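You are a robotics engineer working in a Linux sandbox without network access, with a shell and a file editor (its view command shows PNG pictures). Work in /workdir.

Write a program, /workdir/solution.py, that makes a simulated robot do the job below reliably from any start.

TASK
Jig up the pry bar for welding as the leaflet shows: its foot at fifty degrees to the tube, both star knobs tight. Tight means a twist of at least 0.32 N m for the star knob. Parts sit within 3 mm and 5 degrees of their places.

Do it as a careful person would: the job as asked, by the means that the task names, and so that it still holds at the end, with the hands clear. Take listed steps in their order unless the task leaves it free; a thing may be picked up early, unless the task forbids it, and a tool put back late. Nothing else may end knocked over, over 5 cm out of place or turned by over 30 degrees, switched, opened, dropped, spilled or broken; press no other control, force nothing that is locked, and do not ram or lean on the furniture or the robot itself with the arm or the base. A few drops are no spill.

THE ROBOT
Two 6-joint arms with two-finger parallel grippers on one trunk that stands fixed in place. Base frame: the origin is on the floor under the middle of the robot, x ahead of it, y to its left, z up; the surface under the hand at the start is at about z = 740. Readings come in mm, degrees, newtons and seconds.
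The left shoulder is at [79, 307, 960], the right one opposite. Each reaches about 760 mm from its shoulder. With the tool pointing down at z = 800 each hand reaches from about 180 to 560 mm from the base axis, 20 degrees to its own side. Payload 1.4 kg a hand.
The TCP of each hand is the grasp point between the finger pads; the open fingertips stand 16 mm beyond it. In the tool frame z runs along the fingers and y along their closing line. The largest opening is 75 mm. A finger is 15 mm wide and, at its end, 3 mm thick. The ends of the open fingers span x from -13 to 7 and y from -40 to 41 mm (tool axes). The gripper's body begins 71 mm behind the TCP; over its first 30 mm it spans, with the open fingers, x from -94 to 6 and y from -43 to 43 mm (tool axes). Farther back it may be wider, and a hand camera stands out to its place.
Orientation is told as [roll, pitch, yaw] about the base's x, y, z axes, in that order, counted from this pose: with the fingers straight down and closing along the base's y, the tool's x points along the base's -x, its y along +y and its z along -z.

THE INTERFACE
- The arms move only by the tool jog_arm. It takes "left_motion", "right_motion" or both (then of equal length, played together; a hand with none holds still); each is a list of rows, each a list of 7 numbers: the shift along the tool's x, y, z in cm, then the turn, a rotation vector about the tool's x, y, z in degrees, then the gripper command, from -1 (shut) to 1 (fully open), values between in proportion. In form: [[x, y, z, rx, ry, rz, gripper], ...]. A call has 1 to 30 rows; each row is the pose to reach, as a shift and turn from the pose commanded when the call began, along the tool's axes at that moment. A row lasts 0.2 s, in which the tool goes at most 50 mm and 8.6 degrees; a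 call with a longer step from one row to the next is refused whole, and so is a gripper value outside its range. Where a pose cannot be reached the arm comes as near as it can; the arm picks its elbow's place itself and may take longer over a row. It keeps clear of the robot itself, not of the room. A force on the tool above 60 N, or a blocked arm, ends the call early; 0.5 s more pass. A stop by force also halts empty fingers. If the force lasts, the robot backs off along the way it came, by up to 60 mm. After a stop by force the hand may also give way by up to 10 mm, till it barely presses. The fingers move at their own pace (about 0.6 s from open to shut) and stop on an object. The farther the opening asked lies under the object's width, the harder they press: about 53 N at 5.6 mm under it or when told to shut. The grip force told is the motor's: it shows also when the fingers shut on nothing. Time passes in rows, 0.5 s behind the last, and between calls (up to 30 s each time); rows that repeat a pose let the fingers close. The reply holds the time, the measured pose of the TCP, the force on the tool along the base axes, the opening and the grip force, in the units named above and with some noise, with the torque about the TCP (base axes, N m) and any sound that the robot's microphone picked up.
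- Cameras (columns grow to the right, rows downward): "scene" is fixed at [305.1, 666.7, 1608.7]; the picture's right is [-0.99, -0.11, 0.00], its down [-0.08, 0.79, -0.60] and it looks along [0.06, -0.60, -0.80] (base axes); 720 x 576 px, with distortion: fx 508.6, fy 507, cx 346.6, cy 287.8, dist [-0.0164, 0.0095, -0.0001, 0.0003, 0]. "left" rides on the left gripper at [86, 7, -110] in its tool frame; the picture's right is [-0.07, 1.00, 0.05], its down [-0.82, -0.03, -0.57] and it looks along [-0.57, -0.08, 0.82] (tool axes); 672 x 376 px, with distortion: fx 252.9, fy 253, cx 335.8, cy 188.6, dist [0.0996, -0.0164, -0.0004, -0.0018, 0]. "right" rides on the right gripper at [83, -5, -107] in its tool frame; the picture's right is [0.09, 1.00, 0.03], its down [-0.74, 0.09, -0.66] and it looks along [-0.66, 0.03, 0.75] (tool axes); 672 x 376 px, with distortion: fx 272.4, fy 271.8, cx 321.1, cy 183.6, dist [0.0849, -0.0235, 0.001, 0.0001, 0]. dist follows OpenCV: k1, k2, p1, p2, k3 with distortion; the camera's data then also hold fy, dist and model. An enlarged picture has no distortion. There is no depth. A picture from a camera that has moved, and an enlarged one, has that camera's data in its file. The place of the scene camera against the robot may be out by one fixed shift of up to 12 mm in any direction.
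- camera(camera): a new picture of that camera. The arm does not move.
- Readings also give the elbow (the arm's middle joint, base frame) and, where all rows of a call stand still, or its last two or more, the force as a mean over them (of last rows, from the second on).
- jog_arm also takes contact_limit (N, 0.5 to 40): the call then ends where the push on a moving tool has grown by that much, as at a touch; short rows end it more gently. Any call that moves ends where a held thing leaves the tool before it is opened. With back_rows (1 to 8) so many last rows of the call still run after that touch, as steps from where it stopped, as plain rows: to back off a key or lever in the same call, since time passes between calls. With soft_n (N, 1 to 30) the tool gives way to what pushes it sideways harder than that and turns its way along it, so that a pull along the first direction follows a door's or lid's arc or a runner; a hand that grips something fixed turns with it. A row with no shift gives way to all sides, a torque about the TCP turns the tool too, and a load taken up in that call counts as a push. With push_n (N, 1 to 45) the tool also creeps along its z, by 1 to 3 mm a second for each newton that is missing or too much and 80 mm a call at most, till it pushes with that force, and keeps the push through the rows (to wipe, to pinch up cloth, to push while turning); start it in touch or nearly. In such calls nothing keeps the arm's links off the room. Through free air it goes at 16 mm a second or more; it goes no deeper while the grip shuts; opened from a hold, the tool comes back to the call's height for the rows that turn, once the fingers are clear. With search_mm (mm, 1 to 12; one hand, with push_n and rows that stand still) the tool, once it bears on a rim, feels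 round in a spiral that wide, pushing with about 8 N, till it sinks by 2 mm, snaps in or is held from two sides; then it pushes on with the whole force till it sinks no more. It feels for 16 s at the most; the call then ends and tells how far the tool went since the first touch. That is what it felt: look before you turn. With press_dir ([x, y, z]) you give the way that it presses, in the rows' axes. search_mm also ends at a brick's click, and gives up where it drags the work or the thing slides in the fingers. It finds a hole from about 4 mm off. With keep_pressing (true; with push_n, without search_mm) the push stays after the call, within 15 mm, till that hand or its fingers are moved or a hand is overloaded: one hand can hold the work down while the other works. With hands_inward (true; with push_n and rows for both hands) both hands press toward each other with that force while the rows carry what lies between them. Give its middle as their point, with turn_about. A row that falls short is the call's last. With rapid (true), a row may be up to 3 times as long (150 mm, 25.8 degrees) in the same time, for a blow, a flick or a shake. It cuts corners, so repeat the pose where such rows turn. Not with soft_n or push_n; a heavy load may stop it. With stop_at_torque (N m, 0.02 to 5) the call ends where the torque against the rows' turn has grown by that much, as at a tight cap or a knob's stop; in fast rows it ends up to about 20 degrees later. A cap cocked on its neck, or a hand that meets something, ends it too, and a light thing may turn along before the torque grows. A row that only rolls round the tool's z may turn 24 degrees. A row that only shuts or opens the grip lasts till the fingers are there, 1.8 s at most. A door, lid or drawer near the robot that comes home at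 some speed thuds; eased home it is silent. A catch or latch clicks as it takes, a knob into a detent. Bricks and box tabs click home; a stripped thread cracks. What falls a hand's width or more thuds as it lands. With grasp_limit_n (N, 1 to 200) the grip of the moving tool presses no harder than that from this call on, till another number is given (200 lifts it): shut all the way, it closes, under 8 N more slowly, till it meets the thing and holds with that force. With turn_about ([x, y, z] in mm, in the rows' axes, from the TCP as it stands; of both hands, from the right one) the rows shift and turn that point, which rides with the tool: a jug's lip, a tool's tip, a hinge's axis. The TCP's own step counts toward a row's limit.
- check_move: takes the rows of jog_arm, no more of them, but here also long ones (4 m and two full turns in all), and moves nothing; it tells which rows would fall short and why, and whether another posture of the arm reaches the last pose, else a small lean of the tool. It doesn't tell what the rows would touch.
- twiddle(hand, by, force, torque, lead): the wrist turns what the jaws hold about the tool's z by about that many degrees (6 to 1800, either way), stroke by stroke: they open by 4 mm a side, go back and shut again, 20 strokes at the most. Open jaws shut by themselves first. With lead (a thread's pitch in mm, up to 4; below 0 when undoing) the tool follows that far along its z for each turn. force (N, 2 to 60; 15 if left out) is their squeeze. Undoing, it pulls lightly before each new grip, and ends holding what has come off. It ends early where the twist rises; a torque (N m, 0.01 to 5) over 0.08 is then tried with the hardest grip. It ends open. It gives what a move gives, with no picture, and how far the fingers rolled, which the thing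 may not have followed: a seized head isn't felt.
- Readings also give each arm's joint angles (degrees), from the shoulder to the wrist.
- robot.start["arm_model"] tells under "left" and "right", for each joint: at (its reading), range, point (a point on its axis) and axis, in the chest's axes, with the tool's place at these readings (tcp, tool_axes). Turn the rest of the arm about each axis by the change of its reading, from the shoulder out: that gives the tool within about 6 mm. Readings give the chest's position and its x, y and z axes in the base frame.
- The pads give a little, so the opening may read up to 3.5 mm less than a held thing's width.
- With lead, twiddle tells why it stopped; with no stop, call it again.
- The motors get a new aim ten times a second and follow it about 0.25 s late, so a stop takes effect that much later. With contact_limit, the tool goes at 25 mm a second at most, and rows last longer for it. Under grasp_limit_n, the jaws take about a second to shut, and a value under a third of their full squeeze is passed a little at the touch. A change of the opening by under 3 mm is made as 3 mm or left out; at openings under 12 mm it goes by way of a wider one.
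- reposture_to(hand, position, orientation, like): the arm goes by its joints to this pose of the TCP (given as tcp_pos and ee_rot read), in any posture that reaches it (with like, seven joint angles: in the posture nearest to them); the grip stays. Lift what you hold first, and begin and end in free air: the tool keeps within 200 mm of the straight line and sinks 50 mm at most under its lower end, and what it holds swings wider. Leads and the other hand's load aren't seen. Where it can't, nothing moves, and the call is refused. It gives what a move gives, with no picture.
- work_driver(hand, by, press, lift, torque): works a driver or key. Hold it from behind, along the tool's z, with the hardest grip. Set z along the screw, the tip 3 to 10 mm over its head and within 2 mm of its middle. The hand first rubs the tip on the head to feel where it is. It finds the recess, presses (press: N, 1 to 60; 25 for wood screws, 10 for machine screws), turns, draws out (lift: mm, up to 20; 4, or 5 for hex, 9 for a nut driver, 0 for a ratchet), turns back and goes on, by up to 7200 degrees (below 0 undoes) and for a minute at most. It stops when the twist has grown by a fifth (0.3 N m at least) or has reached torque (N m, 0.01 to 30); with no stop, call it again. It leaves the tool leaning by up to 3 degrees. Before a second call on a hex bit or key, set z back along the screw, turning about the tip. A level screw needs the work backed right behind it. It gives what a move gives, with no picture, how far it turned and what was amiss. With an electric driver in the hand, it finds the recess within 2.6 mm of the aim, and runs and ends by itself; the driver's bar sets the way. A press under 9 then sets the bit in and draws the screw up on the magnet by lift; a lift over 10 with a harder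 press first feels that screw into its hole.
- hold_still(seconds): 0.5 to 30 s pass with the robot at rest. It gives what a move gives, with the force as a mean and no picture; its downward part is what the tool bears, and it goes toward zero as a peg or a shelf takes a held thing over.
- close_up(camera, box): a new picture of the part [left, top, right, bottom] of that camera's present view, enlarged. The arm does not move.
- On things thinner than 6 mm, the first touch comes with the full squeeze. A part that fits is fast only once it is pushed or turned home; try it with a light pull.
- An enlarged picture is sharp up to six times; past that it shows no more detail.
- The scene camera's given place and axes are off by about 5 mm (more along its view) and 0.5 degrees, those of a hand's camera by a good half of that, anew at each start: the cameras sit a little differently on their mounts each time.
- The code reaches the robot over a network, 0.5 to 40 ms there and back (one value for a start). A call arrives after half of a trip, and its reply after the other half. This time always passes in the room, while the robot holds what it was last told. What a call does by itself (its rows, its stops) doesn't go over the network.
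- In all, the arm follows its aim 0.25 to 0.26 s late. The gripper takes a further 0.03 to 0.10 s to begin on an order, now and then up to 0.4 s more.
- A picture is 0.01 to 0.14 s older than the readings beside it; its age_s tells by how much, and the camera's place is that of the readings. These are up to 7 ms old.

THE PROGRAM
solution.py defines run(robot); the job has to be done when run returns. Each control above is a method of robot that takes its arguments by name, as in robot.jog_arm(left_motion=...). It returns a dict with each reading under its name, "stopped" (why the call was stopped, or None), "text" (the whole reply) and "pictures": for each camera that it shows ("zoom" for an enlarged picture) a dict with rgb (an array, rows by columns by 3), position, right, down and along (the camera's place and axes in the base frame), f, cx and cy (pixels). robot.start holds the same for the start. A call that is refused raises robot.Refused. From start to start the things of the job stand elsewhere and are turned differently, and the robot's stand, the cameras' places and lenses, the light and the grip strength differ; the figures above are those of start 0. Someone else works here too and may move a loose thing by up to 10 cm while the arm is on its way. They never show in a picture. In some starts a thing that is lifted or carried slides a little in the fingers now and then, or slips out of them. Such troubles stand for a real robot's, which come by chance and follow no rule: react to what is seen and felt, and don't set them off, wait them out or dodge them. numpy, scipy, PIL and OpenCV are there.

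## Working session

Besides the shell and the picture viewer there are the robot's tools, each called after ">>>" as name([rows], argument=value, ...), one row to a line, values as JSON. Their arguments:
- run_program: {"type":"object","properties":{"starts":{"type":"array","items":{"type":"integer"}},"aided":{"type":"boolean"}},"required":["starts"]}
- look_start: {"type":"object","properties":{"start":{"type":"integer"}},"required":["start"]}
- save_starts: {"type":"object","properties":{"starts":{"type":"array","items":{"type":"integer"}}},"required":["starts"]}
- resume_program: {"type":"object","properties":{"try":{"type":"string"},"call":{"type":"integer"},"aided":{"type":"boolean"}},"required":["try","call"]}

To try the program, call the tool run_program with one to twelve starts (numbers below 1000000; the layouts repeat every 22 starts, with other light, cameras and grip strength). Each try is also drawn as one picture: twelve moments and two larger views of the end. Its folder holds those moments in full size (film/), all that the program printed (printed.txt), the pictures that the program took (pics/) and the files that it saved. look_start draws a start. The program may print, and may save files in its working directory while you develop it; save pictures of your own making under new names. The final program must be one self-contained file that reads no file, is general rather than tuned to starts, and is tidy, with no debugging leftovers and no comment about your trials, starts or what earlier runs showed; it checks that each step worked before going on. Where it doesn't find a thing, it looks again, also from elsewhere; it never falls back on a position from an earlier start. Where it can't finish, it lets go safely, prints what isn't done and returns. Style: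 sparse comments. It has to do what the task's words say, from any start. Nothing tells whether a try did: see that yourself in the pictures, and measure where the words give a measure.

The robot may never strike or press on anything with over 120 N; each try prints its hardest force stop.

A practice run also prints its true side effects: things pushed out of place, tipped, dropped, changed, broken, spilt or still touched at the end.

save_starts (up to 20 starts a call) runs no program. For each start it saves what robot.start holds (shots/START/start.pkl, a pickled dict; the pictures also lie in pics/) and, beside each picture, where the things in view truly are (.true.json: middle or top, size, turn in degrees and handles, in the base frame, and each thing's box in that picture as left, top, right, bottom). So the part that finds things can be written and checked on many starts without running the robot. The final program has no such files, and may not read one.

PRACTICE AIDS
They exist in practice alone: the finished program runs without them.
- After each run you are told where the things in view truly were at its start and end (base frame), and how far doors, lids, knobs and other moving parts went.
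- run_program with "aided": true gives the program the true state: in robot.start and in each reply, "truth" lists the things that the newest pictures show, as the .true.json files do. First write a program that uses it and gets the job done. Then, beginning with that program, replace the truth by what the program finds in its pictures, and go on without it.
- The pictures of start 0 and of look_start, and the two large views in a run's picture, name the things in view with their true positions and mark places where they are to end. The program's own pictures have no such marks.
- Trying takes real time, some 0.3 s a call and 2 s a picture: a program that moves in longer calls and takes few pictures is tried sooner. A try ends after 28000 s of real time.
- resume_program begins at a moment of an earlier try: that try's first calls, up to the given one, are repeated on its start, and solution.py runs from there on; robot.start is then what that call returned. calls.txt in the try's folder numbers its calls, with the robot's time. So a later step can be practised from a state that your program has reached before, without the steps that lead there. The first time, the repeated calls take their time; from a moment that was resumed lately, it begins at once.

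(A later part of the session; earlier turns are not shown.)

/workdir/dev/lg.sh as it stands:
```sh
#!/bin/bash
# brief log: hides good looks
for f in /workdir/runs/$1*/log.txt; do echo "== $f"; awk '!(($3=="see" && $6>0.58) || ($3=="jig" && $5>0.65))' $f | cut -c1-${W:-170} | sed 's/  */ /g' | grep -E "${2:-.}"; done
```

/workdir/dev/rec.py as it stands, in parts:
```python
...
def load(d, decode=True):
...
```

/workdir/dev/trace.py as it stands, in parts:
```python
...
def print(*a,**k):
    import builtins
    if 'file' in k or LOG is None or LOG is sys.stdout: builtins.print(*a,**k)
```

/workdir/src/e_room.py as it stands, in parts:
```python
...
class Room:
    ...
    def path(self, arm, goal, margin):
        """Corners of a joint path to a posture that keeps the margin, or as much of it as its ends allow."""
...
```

>>> run_program(starts=[44,45,47,48,52,53], aided=true)

```text
start 44: the program ran to its end; ended at 1140 s after 809 calls; force stops 0; side effects: none; picture: runs/031_start44/film.png
truly, at the start (base frame, mm): jig plate middle [490.0, 9.0, 779.0], turned 76.0 degrees; stop pin middle [278.0, -227.0, 766.0], turned 38.0 degrees; stop pin middle [255.0, -164.0, 761.0], turned 89.0 degrees; stop pin middle [352.0, -348.0, 766.0], turned -167.0 degrees; tube saddle middle [214.0, -205.0, 759.0], turned -107.0 degrees; clamp strap middle [459.0, -308.0, 775.0], turned -95.0 degrees; tube saddle middle [436.0, -245.0, 764.0], turned 85.0 degrees; clamp strap middle [454.0, -368.0, 775.0], turned -95.0 degrees; copper chill block middle [510.0, -251.0, 758.0], turned -118.0 degrees; angle block middle [190.0, -389.0, 759.0], turned -65.0 degrees; handle tube middle [562.0, 425.0, 775.0], turned 173.0 degrees; steel sleeve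 middle [521.0, 291.0, 769.0], turned -20.0 degrees; forged bar foot middle [484.0, 381.0, 773.0], turned 160.0 degrees; star knob middle [568.0, 313.0, 763.0], turned 143.0 degrees; star knob middle [658.0, 273.0, 763.0], turned -41.0 degrees; jig parts board middle [389.0, -302.0, 765.0], turned -95.0 degrees
truly, at the end (base frame, mm): jig plate middle [490.0, 9.0, 779.0], turned 76.0 degrees; stop pin middle [591.0, 69.0, 773.0], turned 67.0 degrees; stop pin middle [555.0, 142.0, 773.0], turned 169.0 degrees; stop pin middle [492.0, -168.0, 773.0], turned -78.0 degrees; tube saddle middle [526.0, -34.0, 772.0], turned -104.0 degrees; clamp strap middle [459.0, -308.0, 775.0], turned -95.0 degrees; tube saddle middle [505.0, -115.0, 772.0], turned 76.0 degrees; clamp strap middle [454.0, -368.0, 775.0], turned -95.0 degrees; copper chill block middle [541.0, 25.0, 766.0], turned 34.0 degrees; angle block middle [190.0, -389.0, 759.0], turned -65.0 degrees; handle tube middle [562.0, 425.0, 775.0], turned 173.0 degrees; steel sleeve middle [521.0, 291.0, 769.0], turned -20.0 degrees; forged bar foot middle [484.0, 381.0, 773.0], turned 160.0 degrees; star knob middle [568.0, 313.0, 763.0], turned 143.0 degrees; star knob middle [658.0, 273.0, 763.0], turned -41.0 degrees; jig parts board middle [389.0, -302.0, 765.0], turned -95.0 degrees

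start 45: the simulator could not run this start; take another

start 47: the program ran to its end; ended at 892 s after 789 calls; force stops 0; side effects: jig foot on the floor; picture: runs/031_start47/film.png
truly, at the start (base frame, mm): jig plate middle [433.0, 184.0, 779.0], turned -98.0 degrees; stop pin middle [313.0, -40.0, 761.0], turned -128.0 degrees; stop pin middle [247.0, -51.0, 761.0], turned -47.0 degrees; stop pin middle [237.0, -242.0, 761.0], turned -161.0 degrees; tube saddle middle [360.0, -105.0, 764.0], turned 101.0 degrees; clamp strap middle [485.0, -145.0, 775.0], turned -79.0 degrees; tube saddle middle [445.0, -89.0, 764.0], turned 101.0 degrees; clamp strap middle [497.0, -207.0, 775.0], turned -79.0 degrees; copper chill block middle [521.0, -75.0, 758.0], turned -111.0 degrees; angle block middle [383.0, -215.0, 763.0], turned -79.0 degrees; handle tube middle [457.0, 596.0, 771.0], turned -3.0 degrees; steel sleeve middle [435.0, 510.0, 766.0], turned -42.0 degrees; forged bar foot middle [338.0, 477.0, 771.0], turned 19.0 degrees; star knob middle [516.0, 515.0, 760.0], turned -177.0 degrees; star knob middle [585.0, 489.0, 760.0], turned 119.0 degrees; jig parts board middle [414.0, -159.0, 764.0], turned -79.0 degrees
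truly, at the end (base frame, mm): jig plate middle [433.0, 184.0, 779.0], turned -98.0 degrees; stop pin middle [379.0, 40.0, 773.0], turned 44.0 degrees; stop pin middle [412.0, 366.0, 773.0], turned -58.0 degrees; stop pin middle [335.0, 112.0, 773.0], turned 43.0 degrees; tube saddle middle [404.0, 310.0, 772.0], turned -98.0 degrees; clamp strap middle [485.0, -145.0, 775.0], turned -79.0 degrees; tube saddle middle [391.0, 224.0, 772.0], turned -95.0 degrees; clamp strap middle [497.0, -207.0, 775.0], turned -79.0 degrees; copper chill block middle [382.0, 162.0, 765.0], turned -73.0 degrees; angle block middle [425.0, 68.0, 771.0], turned -97.0 degrees; handle tube middle [391.0, 209.0, 793.0], turned -94.0 degrees; steel sleeve middle [389.0, 157.0, 796.0], turned -40.0 degrees; forged bar foot middle [220.0, 187.0, 27.0], turned 65.0 degrees; star knob middle [516.0, 515.0, 760.0], turned -177.0 degrees; star knob middle [585.0, 489.0, 760.0], turned 119.0 degrees; jig parts board middle [414.0, -159.0, 764.0], turned -79.0 degrees

start 48: the program ran to its end; ended at 2622 s after 2627 calls; force stops 0; side effects: none; picture: runs/031_start48/film.png
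truly, at the start (base frame, mm): jig plate middle [533.0, 104.0, 789.0], turned -87.0 degrees; stop pin middle [322.0, -174.0, 771.0], turned 170.0 degrees; stop pin middle [435.0, -328.0, 771.0], turned 11.0 degrees; stop pin middle [628.0, -323.0, 771.0], turned 39.0 degrees; tube saddle middle [470.0, -161.0, 774.0], turned 69.0 degrees; clamp strap middle [545.0, -262.0, 784.0], turned -115.0 degrees; tube saddle middle [545.0, -196.0, 774.0], turned 65.0 degrees; clamp strap middle [529.0, -370.0, 771.0], turned -158.0 degrees; copper chill block middle [612.0, -227.0, 768.0], turned -134.0 degrees; angle block middle [427.0, -259.0, 773.0], turned -115.0 degrees; handle tube middle [579.0, 497.0, 782.0], turned -16.0 degrees; steel sleeve middle [557.0, 391.0, 777.0], turned 75.0 degrees; forged bar foot middle [518.0, 450.0, 782.0], turned -8.0 degrees; star knob middle [630.0, 358.0, 771.0], turned -42.0 degrees; star knob middle [673.0, 326.0, 771.0], turned -14.0 degrees; jig parts board middle [482.0, -233.0, 774.0], turned -115.0 degrees
truly, at the end (base frame, mm): jig plate middle [533.0, 104.0, 789.0], turned -87.0 degrees; stop pin middle [455.0, 19.0, 783.0], turned -95.0 degrees; stop pin middle [509.0, -40.0, 783.0], turned -97.0 degrees; stop pin middle [480.0, 271.0, 783.0], turned 25.0 degrees; tube saddle middle [482.0, 218.0, 781.0], turned 93.0 degrees; clamp strap middle [521.0, 136.0, 791.0], turned -87.0 degrees; tube saddle middle [487.0, 135.0, 781.0], turned 94.0 degrees; clamp strap middle [517.0, 219.0, 791.0], turned -87.0 degrees; copper chill block middle [490.0, 75.0, 775.0], turned -135.0 degrees; angle block middle [546.0, -5.0, 780.0], turned -86.0 degrees; handle tube middle [488.0, 125.0, 797.0], turned -86.0 degrees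; steel sleeve middle [491.0, 75.0, 803.0], turned -72.0 degrees; forged bar foot middle [510.0, -24.0, 794.0], turned -37.0 degrees; star knob middle [521.0, 219.0, 825.0], turned 12.0 degrees; star knob middle [525.0, 136.0, 825.0], turned 74.0 degrees; jig parts board middle [482.0, -233.0, 774.0], turned -115.0 degrees

start 52: the program ran to its end; ended at 2709 s after 2159 calls; force stops 0; side effects: none; picture: runs/031_start52/film.png
truly, at the start (base frame, mm): jig plate middle [460.0, -6.0, 784.0], turned -99.0 degrees; stop pin middle [252.0, -235.0, 765.0], turned 118.0 degrees; stop pin middle [308.0, -163.0, 753.0], turned 170.0 degrees; stop pin middle [456.0, -490.0, 753.0], turned 168.0 degrees; tube saddle middle [374.0, -260.0, 769.0], turned -109.0 degrees; clamp strap middle [471.0, -349.0, 779.0], turned -104.0 degrees; tube saddle middle [458.0, -281.0, 769.0], turned 76.0 degrees; clamp strap middle [456.0, -410.0, 779.0], turned -104.0 degrees; copper chill block middle [533.0, -300.0, 763.0], turned -72.0 degrees; angle block middle [303.0, -473.0, 760.0], turned -7.0 degrees; handle tube middle [577.0, 362.0, 778.0], turned 170.0 degrees; steel sleeve middle [565.0, 289.0, 772.0], turned 159.0 degrees; forged bar foot middle [400.0, 280.0, 777.0], turned 53.0 degrees; star knob middle [635.0, 251.0, 766.0], turned -22.0 degrees; star knob middle [703.0, 259.0, 766.0], turned -138.0 degrees; jig parts board middle [401.0, -331.0, 769.0], turned -104.0 degrees
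truly, at the end (base frame, mm): jig plate middle [517.0, -42.0, 784.0], turned -116.0 degrees; stop pin middle [402.0, -81.0, 778.0], turned -150.0 degrees; stop pin middle [552.0, 136.0, 778.0], turned -122.0 degrees; stop pin middle [422.0, -162.0, 778.0], turned 119.0 degrees; tube saddle middle [427.0, 112.0, 763.0], turned -33.0 degrees; clamp strap middle [471.0, -350.0, 779.0], turned -104.0 degrees; tube saddle middle [466.0, 144.0, 763.0], turned -126.0 degrees; clamp strap middle [455.0, -411.0, 779.0], turned -104.0 degrees; copper chill block middle [381.0, -15.0, 756.0], turned -66.0 degrees; angle block middle [474.0, -149.0, 776.0], turned -116.0 degrees; handle tube middle [522.0, 439.0, 766.0], turned 75.0 degrees; steel sleeve middle [424.0, -83.0, 785.0], turned 134.0 degrees; forged bar foot middle [586.0, 360.0, 777.0], turned -30.0 degrees; star knob middle [635.0, 251.0, 766.0], turned -22.0 degrees; star knob middle [703.0, 259.0, 766.0], turned -138.0 degrees; jig parts board middle [401.0, -332.0, 769.0], turned -104.0 degrees

start 53: the program ran to its end; ended at 1427 s after 1048 calls; force stops 0; side effects: none; picture: runs/031_start53/film.png
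truly, at the start (base frame, mm): jig plate middle [517.0, 119.0, 771.0], turned -89.0 degrees; stop pin middle [424.0, -126.0, 752.0], turned 26.0 degrees; stop pin middle [483.0, -119.0, 752.0], turned 115.0 degrees; stop pin middle [524.0, -126.0, 752.0], turned -140.0 degrees; tube saddle middle [469.0, -192.0, 755.0], turned 95.0 degrees; clamp strap middle [608.0, -282.0, 752.0], turned -27.0 degrees; tube saddle middle [555.0, -185.0, 755.0], turned -79.0 degrees; clamp strap middle [565.0, -324.0, 767.0], turned -176.0 degrees; copper chill block middle [632.0, -178.0, 749.0], turned -72.0 degrees; angle block middle [348.0, -312.0, 748.0], turned 95.0 degrees; handle tube middle [518.0, 531.0, 765.0], turned 167.0 degrees; steel sleeve middle [582.0, 395.0, 759.0], turned 96.0 degrees; forged bar foot middle [429.0, 397.0, 764.0], turned -3.0 degrees; star knob middle [564.0, 431.0, 753.0], turned 37.0 degrees; star knob middle [648.0, 435.0, 753.0], turned -87.0 degrees; bar parts board middle [522.0, 452.0, 743.0], turned -98.0 degrees
truly, at the end (base frame, mm): jig plate middle [517.0, 119.0, 771.0], turned -89.0 degrees; stop pin middle [467.0, 295.0, 765.0], turned -78.0 degrees; stop pin middle [487.0, -31.0, 765.0], turned 99.0 degrees; stop pin middle [432.0, 33.0, 765.0], turned -94.0 degrees; tube saddle middle [469.0, 152.0, 763.0], turned 91.0 degrees; clamp strap middle [504.0, 240.0, 774.0], turned -89.0 degrees; tube saddle middle [468.0, 239.0, 763.0], turned -89.0 degrees; clamp strap middle [505.0, 153.0, 774.0], turned -89.0 degrees; copper chill block middle [471.0, 89.0, 757.0], turned -103.0 degrees; angle block middle [527.0, 4.0, 762.0], turned -88.0 degrees; handle tube middle [469.0, 142.0, 779.0], turned -89.0 degrees; steel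 sleeve middle [470.0, 91.0, 786.0], turned -159.0 degrees; forged bar foot middle [488.0, -15.0, 777.0], turned -39.0 degrees; star knob middle [509.0, 240.0, 809.0], turned 50.0 degrees; star knob middle [510.0, 153.0, 809.0], turned 55.0 degrees
```

```bash
cd /workdir; W=150 dev/lg.sh 031 '[A-Z]{3}|>|File|Error' | awk '/^==/{n=0} {n++; if(n<45) print}'
```

```text
== /workdir/runs/031_start44/log.txt
 95 173 STOCK boards 2 missing []
 166 259 BLOCKED 13.3/-1.2 11.3/0.4 10.8/-0.2 11.4/0.3 [-2. -2.2 11.4] [1.7, 1.9, -0.1]
 420 494 STOCK boards 2 missing []
 420 494 TROUBLE no block can be brought to its place
 463 566 STOCK boards 2 missing []
 463 566 TROUBLE no block can be brought to its place
 506 632 STOCK boards 2 missing []
 506 632 TROUBLE no block can be brought to its place
 549 697 STOCK boards 2 missing []
 549 697 TROUBLE no block can be brought to its place
 592 767 STOCK boards 2 missing []
 592 767 TROUBLE no block can be brought to its place
 635 837 STOCK boards 2 missing []
 635 837 TROUBLE no block can be brought to its place
 678 905 STOCK boards 2 missing []
 678 905 TROUBLE no block can be brought to its place
 721 981 STOCK boards 2 missing []
 721 981 TROUBLE no block can be brought to its place
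 764 1052 STOCK boards 2 missing []
 764 1052 TROUBLE no block can be brought to its place
 808 1123 STOCK boards 2 missing []
 808 1123 TROUBLE no block can be brought to its place
 809 1123 END cpu 261 mem 893 6 0
== /workdir/runs/031_start47/log.txt
 93 163 STOCK boards 2 missing []
 231 321 > l stopped in row 4 (left hand): the held thing left the tool; the commanded pose is now the measured one
 232 323 TROUBLE the pin is not where it was
 252 363 LOOKED [320. 2. 839.] 114 missing []
 558 642 MISFIT foot 3.4 mm 0.2 deg [3.4 0.2 0.3]
 567 655 MISFIT foot 3.8 mm 1.8 deg [3.7 0.8 0.7]
 567 655 TROUBLE the foot sits 3.8 mm and 1.8 degrees off
 603 691 BLOCKED 37.0/-9.3 34.6/-8.2 33.1/-6.2 33.5/-5.8 32.2/-7.1 [ 2. 1.4 31.6] [-1.4, -3.9, -4.5]
 624 708 BLOCKED 34.2/-10.0 33.0/-7.6 34.3/-6.3 34.3/-6.4 [ 4.5 3.1 32.9] [-1.1, 0.6, -3.9]
 647 726 BLOCKED 35.7/-8.1 33.8/-6.6 33.9/-6.4 34.4/-5.9 [ 5.9 1.4 33. ] [-0.3, 0.0, -4.0]
 670 744 BLOCKED 35.8/-10.1 35.7/-6.7 35.4/-7.0 35.6/-6.8 [ 3.9 2.3 33.9] [3.2, 6.3, -3.1]
 690 761 BLOCKED 38.3/-8.8 36.1/-7.6 34.5/-5.7 34.6/-5.5 34.1/-6.1 [ 5.5 2.1 32.2] [3.4, 9.9, -4.3]
 692 762 TROUBLE the foot does not go into its place
 719 784 BLOCKED 34.0/-8.5 33.2/-5.8 31.7/-3.8 29.7/-5.8 29.1/-2.8 29.5/-2.4 [ 3.8 0.6 27.1] [0.2, 0.0, -0.8]
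 742 797 > r stopped in row 2 (right hand): the held thing left the tool; the commanded pose is now the measured one
 743 798 > r heard: thud, thud
 743 798 TROUBLE the foot is not where it was
 764 842 LOOKED [376. 75. 826.] 133 missing ['foot']
 776 872 MISFIT tube 5.6 mm 10.7 deg [3.2 2.8 3.6]
 789 891 CRASH Traceback (most recent call last):
 File "/workdir/src/i_job.py", line 92, in sits
 File "/workdir/src/i_job.py", line 85, in misfit
 File "/workdir/src/i_job.py", line 80, in goals
 goal[:2, 3] = self.filled[STEPS[3][0]].T[:2, 3]
KeyError: Place(kind='tube', spot=(30, -48), height=15, yaw=0)
 789 891 END cpu 144 mem 442 7 0
== /workdir/runs/031_start48/log.txt
 97 181 STOCK boards 2 missing []
 112 220 TROUBLE something keeps the fingers from the saddle
 459 507 MISFIT tube 2.7 mm 1.1 deg [-2. 0.1 1.8]
 554 604 MISFIT foot 3.6 mm 0.4 deg [3.5 0. 0.9]
 566 620 MISFIT foot 4.0 mm 0.2 deg [ 4. 0.1 -0. ]
 566 620 TROUBLE the foot sits 4.0 mm and 0.2 degrees off
 607 652 BLOCKED 33.8/-5.9 28.8/-7.3 28.1/-4.5 25.1/-4.0 23.9/-1.7 22.5/-3.1 22.7/-2.9 [ 5.6 -0.2 21.2] [2.1, 3.0, -1.0]
 629 670 BLOCKED 33.9/-7.5 31.0/-6.9 29.3/-5.2 30.3/-4.1 28.8/-5.6 [ 3.5 1.5 27.7] [-6.2, -5.7, -3.3]
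 649 688 BLOCKED 36.0/-8.6 33.0/-8.1 30.4/-7.2 28.6/-5.5 27.4/-6.6 27.1/-3.5 27.0/-3.5 [ 4.3 1.1 25.8] [-4.3, -4.5, -0.9]
 672 707 BLOCKED 33.3/-5.3 31.5/-3.6 30.3/-1.3 28.3/-3.2 27.5/-0.4 26.7/-1.3 [ 2.8 3. 25.9] [-4.6, -5.9, -2.6]
 692 724 BLOCKED 35.6/-4.5 32.4/-4.3 29.8/-3.3 29.0/-0.6 26.7/-2.9 26.0/-0.0 25.6/-0.3 [ 3.9 1.8 24.6] [-1.5, -1.8, -1.7]
 694 726 TROUBLE the foot does not go into its place
 719 746 BLOCKED 33.1/-5.1 32.3/-2.4 31.2/-3.4 31.3/-3.3 [ 0.3 1.2 31.6] [-2.8, -2.7, -5.1]
 739 764 BLOCKED 40.7/-5.2 36.9/-5.5 33.2/-5.7 29.8/-5.6 27.0/-4.9 24.8/-3.6 24.7/-3.6 22.9/-5.4 21.9/-2.9 [ 2.3 1.7 20.4] [2.4, 1.9, -1.2]
 761 783 BLOCKED 37.5/-5.1 33.3/-5.8 28.8/-6.8 27.0/-5.1 24.4/-4.1 22.2/-2.8 21.8/-3.1 19.6/-1.8 19.6/-1.8 [ 5.1 1.2 18.2] [2.8, 3.4, 1.7]
 782 801 BLOCKED 35.5/-7.7 33.1/-6.5 30.3/-5.8 28.4/-4.2 28.0/-4.5 28.6/-4.0 [ 3.6 2.1 27.5] [4.6, 5.7, -2.7]
 804 819 BLOCKED 35.3/-7.1 32.3/-6.6 30.0/-5.4 29.3/-6.0 29.8/-5.5 [ 4.5 1.2 29. ] [-2.1, -0.7, -2.7]
 806 821 TROUBLE the foot does not go into its place
 806 821 PUT ASIDE
 829 856 MISFIT sleeve 4.3 mm 0.2 deg [ 4.2 0.9 -0.7]
 870 887 BLOCKED 21.0/1.3 18.1/1.9 17.8/5.1 17.2/4.5 17.6/4.9 [ 0.3 -1.9 17.6] [6.3, -3.1, 8.0]
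 887 903 BLOCKED 21.9/1.0 19.0/1.6 17.9/4.0 17.2/6.9 17.4/7.0 17.0/6.6 [-0.6 -2.2 17. ] [3.4, 0.0, 11.4]
 907 920 BLOCKED 21.1/-1.4 17.7/-1.3 17.1/1.6 17.0/1.4 13.2/-2.3 10.2/-1.8 9.3/0.8 [0.8 0.3 9.3] [-4.0, 1.3, -0.9]
 924 935 BLOCKED 21.9/-0.6 20.4/1.4 19.0/3.6 18.2/6.3 18.0/6.1 18.1/6.2 [ 0.4 -1.7 18.1] [5.2, -1.0, 8.9]
 944 951 BLOCKED 20.8/1.7 18.7/3.1 17.6/5.5 17.8/5.7 17.9/5.8 [-0.1 -0.7 17.9] [7.2, -2.0, 9.9]
 946 953 TROUBLE the sleeve does not go into its place
 962 974 BLOCKED 21.3/1.1 18.6/1.9 17.5/4.4 17.7/4.6 17.1/4.0 [-2.1 -1.8 17.1] [-5.2, 3.7, 5.0]
 988 994 BLOCKED 18.4/-0.1 17.7/2.8 18.2/3.2 18.3/3.3 [-3. -1.8 18.3] [-0.7, 1.0, 1.2]
1009 1011 BLOCKED 21.8/2.3 18.6/2.6 17.1/4.6 16.6/7.7 16.8/7.8 16.5/7.5 [-1.5 -1.9 16.5] [-6.5, 2.8, 9.8]
1030 1029 BLOCKED 22.8/0.6 20.2/1.5 16.4/1.3 12.4/0.8 11.2/3.1 9.7/1.6 7.3/2.7 6.6/1.9 [-1.4 -0.5 6.6] [-4.0, 2.5, -0.1]
1050 1045 BLOCKED 19.8/0.6 17.6/1.8 16.8/4.5 16.2/4.0 17.0/4.7 [-2.5 -2.8 17. ] [-3.3, 1.2, 4.7]
1052 1047 TROUBLE the sleeve does not go into its place
1073 1065 BLOCKED 19.1/1.3 17.6/3.3 16.3/5.5 16.5/5.7 16.6/5.9 [-2.7 -1.6 16.6] [2.0, -3.2, 9.9]
1090 1080 BLOCKED 26.6/2.2 23.1/2.2 18.9/1.6 17.3/3.5 17.5/3.6 17.4/3.5 [-2.3 -1.7 17.4] [-0.3, -0.3, 3.0]
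1117 1101 BLOCKED 21.0/1.4 17.9/1.8 17.1/1.1 16.3/3.7 16.4/3.9 [-1.4 -1.6 16.4] [1.1, -2.1, 5.9]
1145 1117 MISFIT sleeve 3.6 mm 0.5 deg [ 3.4 -1.1 -0.8]
1157 1135 MISFIT sleeve 3.3 mm 0.7 deg [ 3.2 -0.9 0.1]
1157 1135 TROUBLE the sleeve sits 3.3 mm and 0.7 degrees off
1192 1166 BLOCKED 20.1/-0.1 18.3/1.6 17.4/4.2 17.4/4.2 17.6/4.4 [-1.1 -0.1 17.6] [6.5, -0.8, 7.0]
1214 1184 BLOCKED 20.1/1.3 17.8/2.5 17.2/5.4 17.2/5.3 17.3/5.4 [-1.8 0.2 17.3] [5.6, -1.0, 8.3]
1240 1204 BLOCKED 18.6/0.7 18.1/3.6 18.3/3.8 18.2/3.7 [-0.8 1.1 18.2] [5.7, -1.2, 6.9]
1275 1227 MISFIT sleeve 2.9 mm 1.7 deg [ 2.5 -1.2 -0.6]
1287 1246 MISFIT sleeve 2.8 mm 0.4 deg [ 2.5 -0.9 -0.9]
== /workdir/runs/031_start52/log.txt
 106 232 LOOKED [708. 254. 767.] 40 missing []
 106 232 STOCK boards 2 missing []
 181 296 BLOCKED 14.4/-5.8 12.7/-4.0 10.9/-2.2 10.4/-2.8 9.9/-3.3 [ 0.6 -2.5 9.9] [-3.1, -2.7, -1.2]
 363 457 > r stopped in row 13 (right hand): the held thing left the tool; the commanded pose is now the measured one
 364 458 TROUBLE the pin is not where it was
 385 501 LOOKED [ 488. -355. 849.] 114 missing []
 705 814 BLOCKED 33.3/-9.4 30.7/-8.6 28.8/-7.1 26.7/-9.4 24.3/-8.3 26.0/-6.9 [ 2.5 -0.6 24.7] [3.2, -4.9, -0.1]
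 708 816 NOJIG l 0.44 353 [-0.9 -0.4 -1.3] [-0.6 -0.8 0.5]
 731 835 BLOCKED 34.9/-9.7 33.7/-10.9 32.1/-9.1 31.8/-9.5 [ 2.7 -0.1 31.5] [1.8, -0.8, -1.8]
 752 854 BLOCKED 37.1/-10.5 34.0/-10.2 30.4/-10.3 29.4/-7.8 29.3/-8.4 29.7/-8.0 [ 5. 0.3 28.3] [-2.6, 3.3, -1.9]
 775 873 BLOCKED 36.0/-10.0 32.2/-10.2 29.4/-9.8 27.1/-8.6 24.7/-7.9 23.5/-9.1 22.5/-6.6 22.6/-6.5 [ 3.8 -2.4 21.5] [3.4, -6.9, 3.0]
 800 896 BLOCKED 36.5/-10.4 33.2/-10.2 28.9/-11.2 27.5/-9.1 26.4/-10.3 25.0/-8.3 23.6/-9.7 22.6/-7.3 [ 1.4 -0.9 21.4] [2.5, -4.9, 2.3]
 802 898 TROUBLE the foot does not go into its place
 822 915 BLOCKED 37.0/-12.7 33.4/-12.8 31.3/-11.4 28.2/-11.1 29.5/-10.2 30.5/-9.3 [ 4.1 -0.5 29.3] [2.4, -4.0, -1.6]
 846 936 BLOCKED 34.8/-10.9 31.1/-11.1 29.5/-9.2 26.8/-8.3 24.7/-10.5 23.2/-8.5 23.1/-8.8 [ 0.9 -0.7 22.5] [3.0, -5.0, 1.9]
 871 958 BLOCKED 34.2/-11.4 32.1/-10.0 29.6/-9.1 26.3/-8.9 24.2/-7.5 23.0/-5.4 23.4/-5.2 23.9/-5.0 [ 6.2 -0.8 22.5] [1.6, -4.6, 4.6]
 899 981 BLOCKED 34.5/-12.3 31.1/-12.2 28.4/-11.5 26.0/-10.5 23.0/-10.1 23.4/-10.1 23.8/-9.6 [ 3.4 -0.7 22.6] [-1.8, -0.4, 0.3]
 924 1003 BLOCKED 37.6/-13.2 34.7/-12.6 31.0/-12.8 29.3/-11.0 26.4/-10.6 24.6/-9.0 23.7/-10.2 24.1/-9.8 [ 4. -0.2 22.7] [3.5, -6.4, 0.9]
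 926 1005 TROUBLE the foot does not go into its place
 928 1006 NOJIG l 0.45 380 [ 0.8 -1.5 -0.1] [-0.5 -0.7 0.3]
 942 1020 BLOCKED 39.0/-14.5 36.5/-13.7 34.4/-15.9 30.8/-15.7 30.0/-13.2 30.0/-13.5 [ 3.4 0.1 29.1] [4.5, -6.3, -3.0]
 963 1039 BLOCKED 34.3/-14.0 31.4/-13.4 28.4/-12.9 26.5/-11.5 24.2/-10.5 22.1/-9.1 22.7/-9.1 22.4/-9.4 [ 5.8 -0.9 20.6] [2.1, -3.3, 1.5]
 991 1061 BLOCKED 34.3/-14.1 30.9/-13.9 29.1/-12.4 26.7/-11.5 26.8/-11.9 27.5/-11.3 [ 7.9 0.7 25.5] [3.0, -4.3, -1.2]
1012 1080 BLOCKED 36.6/-14.4 33.6/-13.9 30.1/-13.9 27.5/-13.0 29.1/-11.9 28.9/-12.1 [ 5.6 0. 28. ] [2.9, -4.8, -1.8]
1035 1100 BLOCKED 38.7/-13.7 35.3/-13.6 31.4/-14.2 30.2/-11.9 28.1/-10.7 25.6/-13.4 25.1/-10.5 24.9/-10.8 [ 4.9 -0.7 23.3] [2.0, -3.1, 2.0]
1037 1102 TROUBLE the foot does not go into its place
1037 1102 PUT ASIDE
1042 1111 BLOCKED 10.9/-8.3 6.4/-9.3 5.7/-6.8 4.5/-4.8 [-7.7 -2.9 6.2] [-1.0, -0.3, -1.6]
1057 1131 MISFIT sleeve 24.5 mm 7.6 deg [23.5 -6.8 -2. ]
1076 1154 TROUBLE something keeps the fingers from the sleeve
1096 1169 TROUBLE the jaws missed the sleeve
1109 1187 MISFIT tube 5.2 mm 6.9 deg [ 1.8 -1.4 4.7]
1127 1203 TROUBLE something keeps the fingers from the tube
1165 1236 BLOCKED 20.6/-6.6 17.1/-6.7 13.0/-7.3 11.7/-5.6 10.5/-3.9 9.5/-5.4 7.9/-3.7 7.9/-3.7 [ 5.6 -0.8 10.9] [5.0, -2.2, 2.9]
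1185 1254 BLOCKED 18.3/-5.9 14.3/-6.6 12.7/-5.0 11.5/-3.4 10.6/-4.8 9.4/-2.6 8.4/-3.6 [ 7.1 0.5 10.6] [5.9, -3.1, 2.9]
1214 1277 BLOCKED 16.9/-7.5 14.0/-6.9 12.4/-8.9 10.6/-7.4 8.9/-6.1 8.4/-7.2 7.5/-4.6 [4.8 2.1 9.4] [-3.8, 1.1, 0.2]
1243 1300 BLOCKED 16.3/-7.1 13.7/-6.2 11.6/-5.2 10.4/-3.4 9.7/-4.8 8.9/-2.1 9.5/-2.0 [ 6.4 1.9 11.9] [6.5, -2.1, 6.0]
1269 1321 BLOCKED 16.9/-7.6 13.3/-7.7 11.5/-6.3 9.7/-5.3 8.1/-3.7 8.3/-3.8 8.8/-3.4 [ 5.8 0.9 10.7] [5.6, -2.3, 2.3]
1271 1323 TROUBLE the tube does not go into its place
1274 1329 TROUBLE the tube has turned in the fingers
1274 1329 PUT ASIDE
1292 1361 NOJIG r 0.09 152 [ -1.8 13.6 -10.8] [ 1.6 -0.9 -3.6]
1294 1363 NOJIG r 0.06 118 [-1.4 -3.6 4.8] [ 0.6 -0.9 2.3]
== /workdir/runs/031_start53/log.txt
 94 163 STOCK boards 1 missing []
 328 487 STOCK boards 2 missing []
 328 487 TROUBLE no chill can be brought to its place
 490 655 PLATE MOVED 0.6 mm 0.15 deg
 663 812 BLOCKED 37.8/-3.7 32.5/-5.3 29.0/-5.4 27.2/-3.7 24.4/-3.0 19.9/-7.4 17.4/-6.5 16.0/-4.4 13.8/-3.1 11.2/-5.7 9.7/-3.7 6.3/-3.6 3.1/-3.3 [1.
 668 814 MISFIT foot 2.6 mm 0.3 deg [ 1.7 -0. 1.9]
 962 1217 > l stopped in row 10 (left hand): the torque grew by the amount asked; the commanded pose is now the measured one
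 963 1223 > l stopped in row 14 (left hand): the torque grew by the amount asked; the commanded pose is now the measured one
 965 1225 TIGHT [-4.2, 0.3, 0.1] [0.09, 0.02, 0.04]
1034 1410 > l stopped in row 10 (left hand): the torque grew by the amount asked; the commanded pose is now the measured one
1035 1416 > l stopped in row 12 (left hand): the torque grew by the amount asked; the commanded pose is now the measured one
1037 1417 TIGHT [8.9, -2.6, 1.7] [0.42, 0.65, -0.09]
1048 1426 END cpu 191 mem 785 14 2
```

```bash
cd /workdir && awk '$1>=520 && $1<=650' runs/031_start47/log.txt | sed 's/  */ /g' | cut -c1-200
```

```text
 520 608 see foot l 0.79 [0.8 0.8] d [-0.2 0.2 -0. ] [-0.1 -0. -0.1] sc 1.4
 525 612 grasped 20.4 of 21.0 [ 0.7 0.1 -0. ]
 528 613 see foot l 0.87 [0.9 0.9] d [ 0. 0.5 -0.5] [ 0.1 -0.3 -0.1] sc 2.4
 528 613 seat foot left lean 0
 530 618 jig l 0.79 548 [-0.8 0.2 -0.3] [0.1 0.1 0.1]
 532 618 see foot l 0.79 [0.9 0.7] d [ 0.1 -0.2 1.2] [0.1 0.3 0. ] sc 0.5
 534 619 jig l 0.78 604 [ 0.5 -0.9 1.5] [-0.1 -0. -0.1]
 536 619 see foot l 0.77 [0.9 0.7] d [ 0.7 -0.3 -1.4] [ 0. -0. -0.] sc 1.6
 538 621 jig l 0.79 605 [-0.3 -0.2 -0.3] [0. 0. 0.]
 538 621 aimed [-0.1 0.3 41.3] [ 0. -0.1 0.1]
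 553 640 lowered 38.5/-1.0 34.9/-1.1 32.9/0.4 29.6/0.6 26.8/1.3 22.4/0.5 20.2/1.8 18.1/-0.3 17.9/3.0 11.4/-3.5 8.8/-2.6 6.1/-1.8 2.7/-1.7 0.9/-0.0 0.0/0.5 [-0.1 0.2 0.1] [0.4, 0.0, -2.0]
 556 642 jig l 0.67 551 [ 1.4 -0.5 0.5] [0.3 0.4 0. ]
 558 642 see foot l 0.75 [0.9 0.7] d [-2.4 -0.7 -0.2] [ 0.3 -0.2 -0. ] sc 2.3
 558 642 MISFIT foot 3.4 mm 0.2 deg [3.4 0.2 0.3]
 563 654 jig l 0.72 648 [ 0.6 1.6 -1.4] [-1.3 1. 0.8]
 566 655 jig l 0.74 672 [0.9 0.4 0.4] [-1.8 0.7 0.9]
 567 655 see foot l 0.77 [0.7 0.9 0.8] d [ 0.6 0. -0.6] [0.6 1.9 0.2] sc 0.0
 567 655 MISFIT foot 3.8 mm 1.8 deg [3.7 0.8 0.7]
 567 655 TROUBLE the foot sits 3.8 mm and 1.8 degrees off
 568 655 pick foot right cost 2.9 lean 30 [374. 76. 788.] [60. -9. 49.] [ 0.5 0.1 -0.9]
 573 668 see foot r 0.75 [0.8 0.7] d [-1.9 2.2 1.2] [-1.6 -0.7 -1.4] sc 4.0
 576 669 see foot r 0.76 [0.8 0.2] d [ 0.4 -0.2 0.7] [ 0. -0.7 -0. ] sc 0.7
 582 674 grasped 21.8 of 23.6 [-1. -0.2 0.3]
 586 676 see foot r 0.76 [0.8 0.7] d [-1.8 0.7 1.8] [-0.5 0.2 -0.8] sc 2.6
 586 676 seat foot right lean 30
 588 677 jig r 0.71 1111 [-2.7 -0.7 -2. ] [ 0.4 -0.5 0.4]
 590 677 see foot r 0.75 [0.8 0.7] d [ 0.1 0.3 -0. ] [-0.1 -0.7 0.1] sc 6.0
 592 679 jig r 0.70 972 [1.3 0.4 1.1] [-0.1 -0.3 0.2]
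 594 679 see foot r 0.78 [0.8 0. ] d [ 2. 0.2 -1.1] [-0.3 3.7 -0.3] sc 0.0
 596 680 jig r 0.72 1027 [ 1.1 -1.7 -0.4] [ 0.3 0.2 -0.4]
 598 682 jig r 0.72 1045 [ 0.2 -0.1 1.1] [-0. -0. -0.1]
 598 682 aimed [ 0.2 0.1 39.8] [0.1 0.1 0.1]
 603 691 BLOCKED 37.0/-9.3 34.6/-8.2 33.1/-6.2 33.5/-5.8 32.2/-7.1 [ 2. 1.4 31.6] [-1.4, -3.9, -4.5]
 606 693 jig r 0.66 1090 [-1. 1. -1.3] [0.1 0. 0.3]
 608 693 see foot r 0.75 [0.8 0.6] d [-2.5 -0.3 1.2] [ 0.5 -4.6 0.4] sc 9.0
 610 694 jig r 0.67 1053 [-0.3 0.1 -1.2] [-0. 0.2 0.1]
 612 694 see foot r 0.76 [0.8 0.6] d [ 0.5 0.1 -0.3] [-0.1 1.1 -0.1] sc 7.7
 614 696 jig r 0.69 943 [ 0.7 -0.9 -0.2] [ 0. -0.2 -0.1]
 616 697 jig r 0.68 953 [ 0.6 -0.3 0.2] [ 0.1 -0.1 -0. ]
 618 698 jig r 0.69 952 [ 0.1 -0.7 1. ] [-0.2 0.1 -0.2]
 620 699 jig r 0.69 917 [ 0.1 0. -0. ] [-0. -0. -0.]
 620 699 aimed [-0.5 0.4 37. ] [ 0.1 0. -0. ]
 624 708 BLOCKED 34.2/-10.0 33.0/-7.6 34.3/-6.3 34.3/-6.4 [ 4.5 3.1 32.9] [-1.1, 0.6, -3.9]
 627 710 jig r 0.69 846 [-0.8 1.1 -0.5] [0.1 0.1 0.2]
 629 710 see foot r 0.74 [0.8 0.7] d [-0.9 -0.2 -0.6] [ 0.3 -1.4 -0.1] sc 3.5
 631 711 jig r 0.71 913 [ 0.1 -0.2 0.5] [-0. -0.1 -0. ]
 633 711 see foot r 0.77 [0.8 0.6] d [-0.1 -0.1 0.1] [ 0.1 -0.1 -0. ] sc 4.3
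 635 713 jig r 0.69 892 [-0.9 1.1 0.1] [ 0. -0.1 0.2]
 637 714 jig r 0.68 944 [0.3 0.8 0.3] [-0.1 -0.1 0.1]
 639 715 jig r 0.68 863 [-0.2 -1. -1.9] [0.2 0. 0. ]
 641 716 jig r 0.70 901 [-0.1 0.3 0.3] [-0.2 0.1 -0. ]
 643 718 jig r 0.71 909 [ 0.5 -0.1 0.2] [-0.1 -0. -0. ]
 643 718 aimed [-0.5 -1. 37.2] [-0. 0.3 0.2]
 647 726 BLOCKED 35.7/-8.1 33.8/-6.6 33.9/-6.4 34.4/-5.9 [ 5.9 1.4 33. ] [-0.3, 0.0, -4.0]
 650 728 jig r 0.70 737 [-0.2 -0.7 1.4] [ 0.1 0.3 -0.2]
```

```bash
cd /workdir && python3 - <<'EOF'
import sys; sys.path.insert(0,'dev')
from rec import load
L=load('runs/031_start47',False)
for i in (557,558,559,602,603,604,605,606):
    n,k,r=L[i]; print(i,n,[t for t in r.get('truth',[]) if 'foot' in t['name']] if isinstance(r.get('truth'),list) else str(r.get('truth'))[:300])
EOF
```

```text
557 close_up [{'name': 'forged bar foot', 'centre': [384.0, 55.0, 785.0], 'size': [122.0, 23.0, 43.0], 'yaw': -48.0, 'tilt': 0, 'foot_top_z': [764.0, 807.0]}]
558 close_up [{'name': 'forged bar foot', 'centre': [384.0, 55.0, 785.0], 'size': [122.0, 23.0, 43.0], 'yaw': -48.0, 'tilt': 0, 'foot_top_z': [764.0, 807.0]}]
559 jog_arm [{'name': 'forged bar foot', 'centre': [384.0, 55.0, 785.0], 'size': [122.0, 23.0, 43.0], 'yaw': -48.0, 'tilt': 0, 'foot_top_z': [764.0, 807.0]}]
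602 jog_arm [{'name': 'forged bar foot', 'centre': [386.0, 57.0, 819.0], 'size': [122.0, 23.0, 43.0], 'yaw': -48.0, 'tilt': 4, 'foot_top_z': [794.0, 843.0]}]
603 jog_arm [{'name': 'forged bar foot', 'centre': [386.0, 56.0, 817.0], 'size': [122.0, 23.0, 43.0], 'yaw': -48.0, 'tilt': 4, 'foot_top_z': [793.0, 841.0]}]
604 jog_arm [{'name': 'forged bar foot', 'centre': [385.0, 56.0, 815.0], 'size': [122.0, 23.0, 43.0], 'yaw': -48.0, 'tilt': 4, 'foot_top_z': [791.0, 840.0]}]
605 jog_arm [{'name': 'forged bar foot', 'centre': [383.0, 57.0, 819.0], 'size': [122.0, 23.0, 43.0], 'yaw': -48.0, 'tilt': 4, 'foot_top_z': [793.0, 844.0]}]
606 close_up [{'name': 'forged bar foot', 'centre': [383.0, 57.0, 819.0], 'size': [122.0, 23.0, 43.0], 'yaw': -48.0, 'tilt': 4, 'foot_top_z': [793.0, 844.0]}]
```

```bash
cd /workdir && awk '$1>=560 && $1<=760' runs/031_start52/log.txt | sed 's/  */ /g' | cut -c1-170 | grep -v ' jig ' | head -60; cat > dev/tr.py <<'EOF'
"""tr.py RUNDIR name from to : truth of a thing in the plate's frame whenever it changes."""
import sys; sys.path.insert(0,'/workdir/dev')
from rec import load
import numpy as np, glob
L=load(glob.glob('/workdir/runs/'+sys.argv[1]+'*')[0],False); last={}
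for i in range(int(sys.argv[3]),min(int(sys.argv[4])+1,len(L))):
    n,k,r=L[i]
    if not isinstance(r,dict): continue
    for nm in sys.argv[2].split(','):
        s=' '.join('%s y%d t%d z%d'%(np.int32(t['centre']),t['yaw'],t['tilt'],t['foot_top_z'][0]) for t in r.get('truth',[]) if nm in t['name'])
        if s and s!=last.get(nm): print(i,nm,s); last[nm]=s
EOF
python3 dev/tr.py 031_start52 'foot,handle,jig plate' 690 760
```

```text
 563 689 grasped 38.5 of 38.2 [ 1.3 -0.1 0.2]
 567 691 see tube r 0.87 [0.8 0.9] d [ 5.3 0.4 -1.3] [2.1 0.5 2.6] sc 6.3
 567 691 hand over from right
 570 696 see tube r 0.87 [0.8 0.9] d [ 0.1 0.4 -1.1] [-0.3 -0.1 -0.1] sc 26.9
 574 700 see tube l 0.88 [0.9 0.9] d [-1.6 2.3 1.3] [ 1. 0.6 -0.5] sc 5.0
 578 703 see tube l 0.88 [0.9 0.9] d [0.5 0.2 0.9] [-0.4 -0.1 -0. ] sc 3.4
 584 708 grasped 38.3 of 38.2 [ 0.6 0.3 -0.1]
 588 710 see tube l 0.88 [0.9 0.9] d [-1.6 1.8 -0. ] [-0.1 -0.3 0.3] sc 4.0
 588 710 seat tube left lean 0
 594 724 see tube l 0.74 [0.8 0.7] d [0.5 0. 1.1] [ 1.8 -1.3 0.3] sc 24.5
 598 726 see tube l 0.84 [0.8 0.9] d [ 0.6 -0.1 1. ] [-1.5 -1.7 -0.3] sc 11.2
 602 729 aimed [ 0.3 0.3 21.6] [-0.2 0.1 -0. ]
 609 735 lowered 19.1/-5.6 15.0/-6.2 12.2/-5.5 8.8/-5.4 6.0/-4.7 1.2/-6.1 0.7/-3.8 [-1.3 0.4 0.2] [-2.2, 2.4, -0.9]
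 616 739 see tube l 0.87 [0.9 0.9] d [-1. -1.6 -0.1] [ 0.4 -0. 0.2] sc 6.8
 616 739 misfit tube 0.8 mm 0.8 deg [-0.4 -0.7 0.1]
 617 739 pick sleeve left cost 1.8 lean 0 [570. 285. 768.] [-0. -0. 36.] [ 0. 0. -1.]
 621 745 see sleeve l 0.76 [0.8 0.8] d [-0. 0.4 -1.9] [-0.3 -0.4 -0.1] sc 3.4
 624 746 see sleeve l 0.74 [0.8 0.8] d [0.7 0.2 0.6] [-0.1 0.2 -0. ] sc 2.8
 630 752 grasped 18.0 of 19.2 [ 0.2 -0.2 0. ]
 633 753 see sleeve l 0.74 [0.8 0.8] d [ 0.3 -0.3 0.2] [ 0.4 -0.8 -0. ] sc 1.9
 633 753 seat sleeve left lean 0
 637 757 see sleeve l 0.83 [0.9 0.9] d [ 1.6 -0. -2. ] [-0. -0.4 -1.3] sc 6.4
 641 759 see sleeve l 0.85 [0.9 0.9] d [-1. -0.1 1.6] [-0.1 0.1 -1. ] sc 8.4
 654 767 aimed [ 2. -0.1 24.2] [ 0.1 -0.5 -0.2]
 661 774 lowered 17.8/-5.3 15.7/-4.0 11.8/-4.4 8.3/-4.4 5.4/-3.8 1.8/-3.9 0.8/-2.6 [0.4 0.1 0.8] [-0.8, 1.8, 0.9]
 666 776 see sleeve l 0.89 [0.9 0.9] d [-0.1 -1. 0.7] [ 0.3 0. -0.6] sc 1.1
 666 776 misfit sleeve 0.8 mm 0.4 deg [-0. -0.8 0.1]
 667 776 pick foot left cost 4.3 lean 14 [405. 277. 774.] [ 27. -12. 50.] [ 0.3 0. -1. ]
 671 784 see foot l 0.76 [0.8 0.7] d [-2.2 0.2 -0.9] [-0.3 -0.2 -0.2] sc 2.1
 675 786 see foot l 0.69 [0.7 0.6] d [ 1.3 -0.8 0.3] [ 0.1 -0. 0.2] sc 3.0
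 680 790 grasped 23.0 of 23.2 [-0.4 0.6 -0.1]
 683 792 see foot l 0.78 [0.8 0.8] d [-0.3 0.5 -0.3] [-0.3 0.1 -0.4] sc 4.1
 683 792 seat foot left lean 14
 687 797 see foot l 0.73 [0.7 0.8] d [ 0.7 -0.1 1.3] [ 0.5 2.1 -0. ] sc 2.7
 691 799 see foot l 0.71 [0.6 0.8] d [-0.1 -0. 0. ] [ 0. -0. 0.] sc 2.3
 699 804 aimed [-0.6 0.4 34.7] [0. 0.1 0.1]
 705 814 BLOCKED 33.3/-9.4 30.7/-8.6 28.8/-7.1 26.7/-9.4 24.3/-8.3 26.0/-6.9 [ 2.5 -0.6 24.7] [3.2, -4.9, -0.1]
 708 816 NOJIG l 0.44 353 [-0.9 -0.4 -1.3] [-0.6 -0.8 0.5]
 710 816 see foot l 0.68 [0.6 0.7] d [ 1.1 0.3 -0.2] [-0.3 1.7 0.1] sc 3.3
 714 818 see foot l 0.69 [0.6 0.8] d [-0.9 0.3 1.1] [-0.4 -0.3 -0.3] sc 2.5
 727 827 aimed [-1.5 1.4 36. ] [-0.2 0.1 -0.1]
 731 835 BLOCKED 34.9/-9.7 33.7/-10.9 32.1/-9.1 31.8/-9.5 [ 2.7 -0.1 31.5] [1.8, -0.8, -1.8]
 736 837 see foot l 0.66 [0.6 0.7] d [-0.7 0.3 -0.2] [-0.2 -0.9 -0.2] sc 2.2
 740 839 see foot l 0.70 [0.6 0.8] d [ 3.4 -0.5 1. ] [0.5 1.4 0.6] sc 3.1
 746 843 aimed [ 0.2 -0.3 37.8] [ 0. -0.3 0.1]
 752 854 BLOCKED 37.1/-10.5 34.0/-10.2 30.4/-10.3 29.4/-7.8 29.3/-8.4 29.7/-8.0 [ 5. 0.3 28.3] [-2.6, 3.3, -1.9]
 757 855 see foot l 0.68 [0.6 0.7] d [-0.4 0.5 0.7] [-0.4 0.7 -0.5] sc 2.1
690 foot [ 406 -128  826] y-49 t1 z803
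690 handle [417  24 793] y-99 t0 z783
690 jig plate [460  -6 784] y-99 t0 z744
692 foot [ 409 -130  829] y-49 t1 z807
694 foot [ 409 -131  830] y-49 t0 z809
696 foot [ 411 -133  833] y-49 t1 z811
698 foot [ 409 -131  824] y-48 t0 z803
700 foot [ 409 -131  823] y-48 t0 z802
700 handle [417  24 793] y-99 t1 z783
701 foot [ 408 -132  820] y-49 t1 z799
701 handle [417  23 796] y-99 t4 z779
702 foot [ 409 -132  819] y-48 t1 z797
702 handle [417  23 798] y-99 t5 z777
703 foot [ 409 -134  816] y-49 t1 z793
703 handle [416  22 801] y-98 t8 z773
704 foot [ 408 -134  814] y-49 t1 z791
704 handle [416  21 804] y-98 t11 z769
705 foot [ 408 -135  815] y-49 t1 z793
705 handle [416  21 802] y-98 t9 z772
706 foot [ 405 -133  809] y-49 t1 z786
706 handle [413  20 809] y-98 t18 z762
707 foot [ 402 -130  819] y-49 t2 z796
707 handle [417  22 798] y-101 t5 z776
711 foot [ 404 -129  830] y-49 t2 z807
711 handle [416  22 798] y-101 t7 z777
715 foot [ 409 -132  829] y-49 t1 z807
717 foot [ 410 -131  825] y-49 t0 z803
719 foot [ 412 -134  831] y-49 t1 z809
721 foot [ 410 -131  823] y-49 t0 z801
723 foot [ 412 -134  828] y-49 t1 z806
725 foot [ 410 -131  823] y-49 t0 z802
727 foot [ 409 -132  823] y-49 t0 z801
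728 foot [ 410 -134  824] y-49 t0 z802
729 foot [ 409 -138  822] y-49 t0 z801
730 foot [ 409 -137  821] y-49 t1 z799
731 foot [ 411 -137  821] y-49 t1 z799
731 handle [416  22 798] y-101 t6 z777
732 foot [ 411 -137  821] y-49 t2 z798
732 handle [416  22 798] y-101 t6 z776
733 foot [ 402 -127  821] y-49 t1 z799
733 handle [416  22 798] y-102 t7 z776
737 foot [ 406 -132  828] y-49 t1 z807
738 foot [ 406 -132  828] y-49 t1 z806
739 foot [ 405 -131  826] y-49 t1 z804
741 foot [ 406 -131  827] y-49 t0 z806
743 foot [ 407 -131  826] y-48 t0 z804
745 foot [ 408 -131  827] y-48 t1 z805
747 foot [ 409 -132  827] y-48 t1 z805
748 foot [ 409 -132  824] y-48 t1 z802
749 foot [ 409 -131  821] y-48 t1 z799
749 handle [416  22 798] y-102 t6 z776
750 foot [ 409 -132  820] y-48 t1 z798
751 foot [ 411 -134  819] y-48 t1 z797
751 handle [416  21 799] y-101 t7 z775
752 foot [ 412 -134  820] y-48 t1 z798
752 handle [416  21 798] y-101 t5 z776
753 foot [ 406 -133  811] y-49 t0 z790
753 handle [413  19 807] y-102 t16 z763
754 foot [ 404 -129  820] y-49 t1 z798
754 handle [416  21 798] y-104 t5 z776
758 foot [ 406 -131  831] y-49 t1 z809
758 handle [416  21 797] y-103 t7 z776
759 foot [ 407 -131  831] y-49 t1 z809
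```

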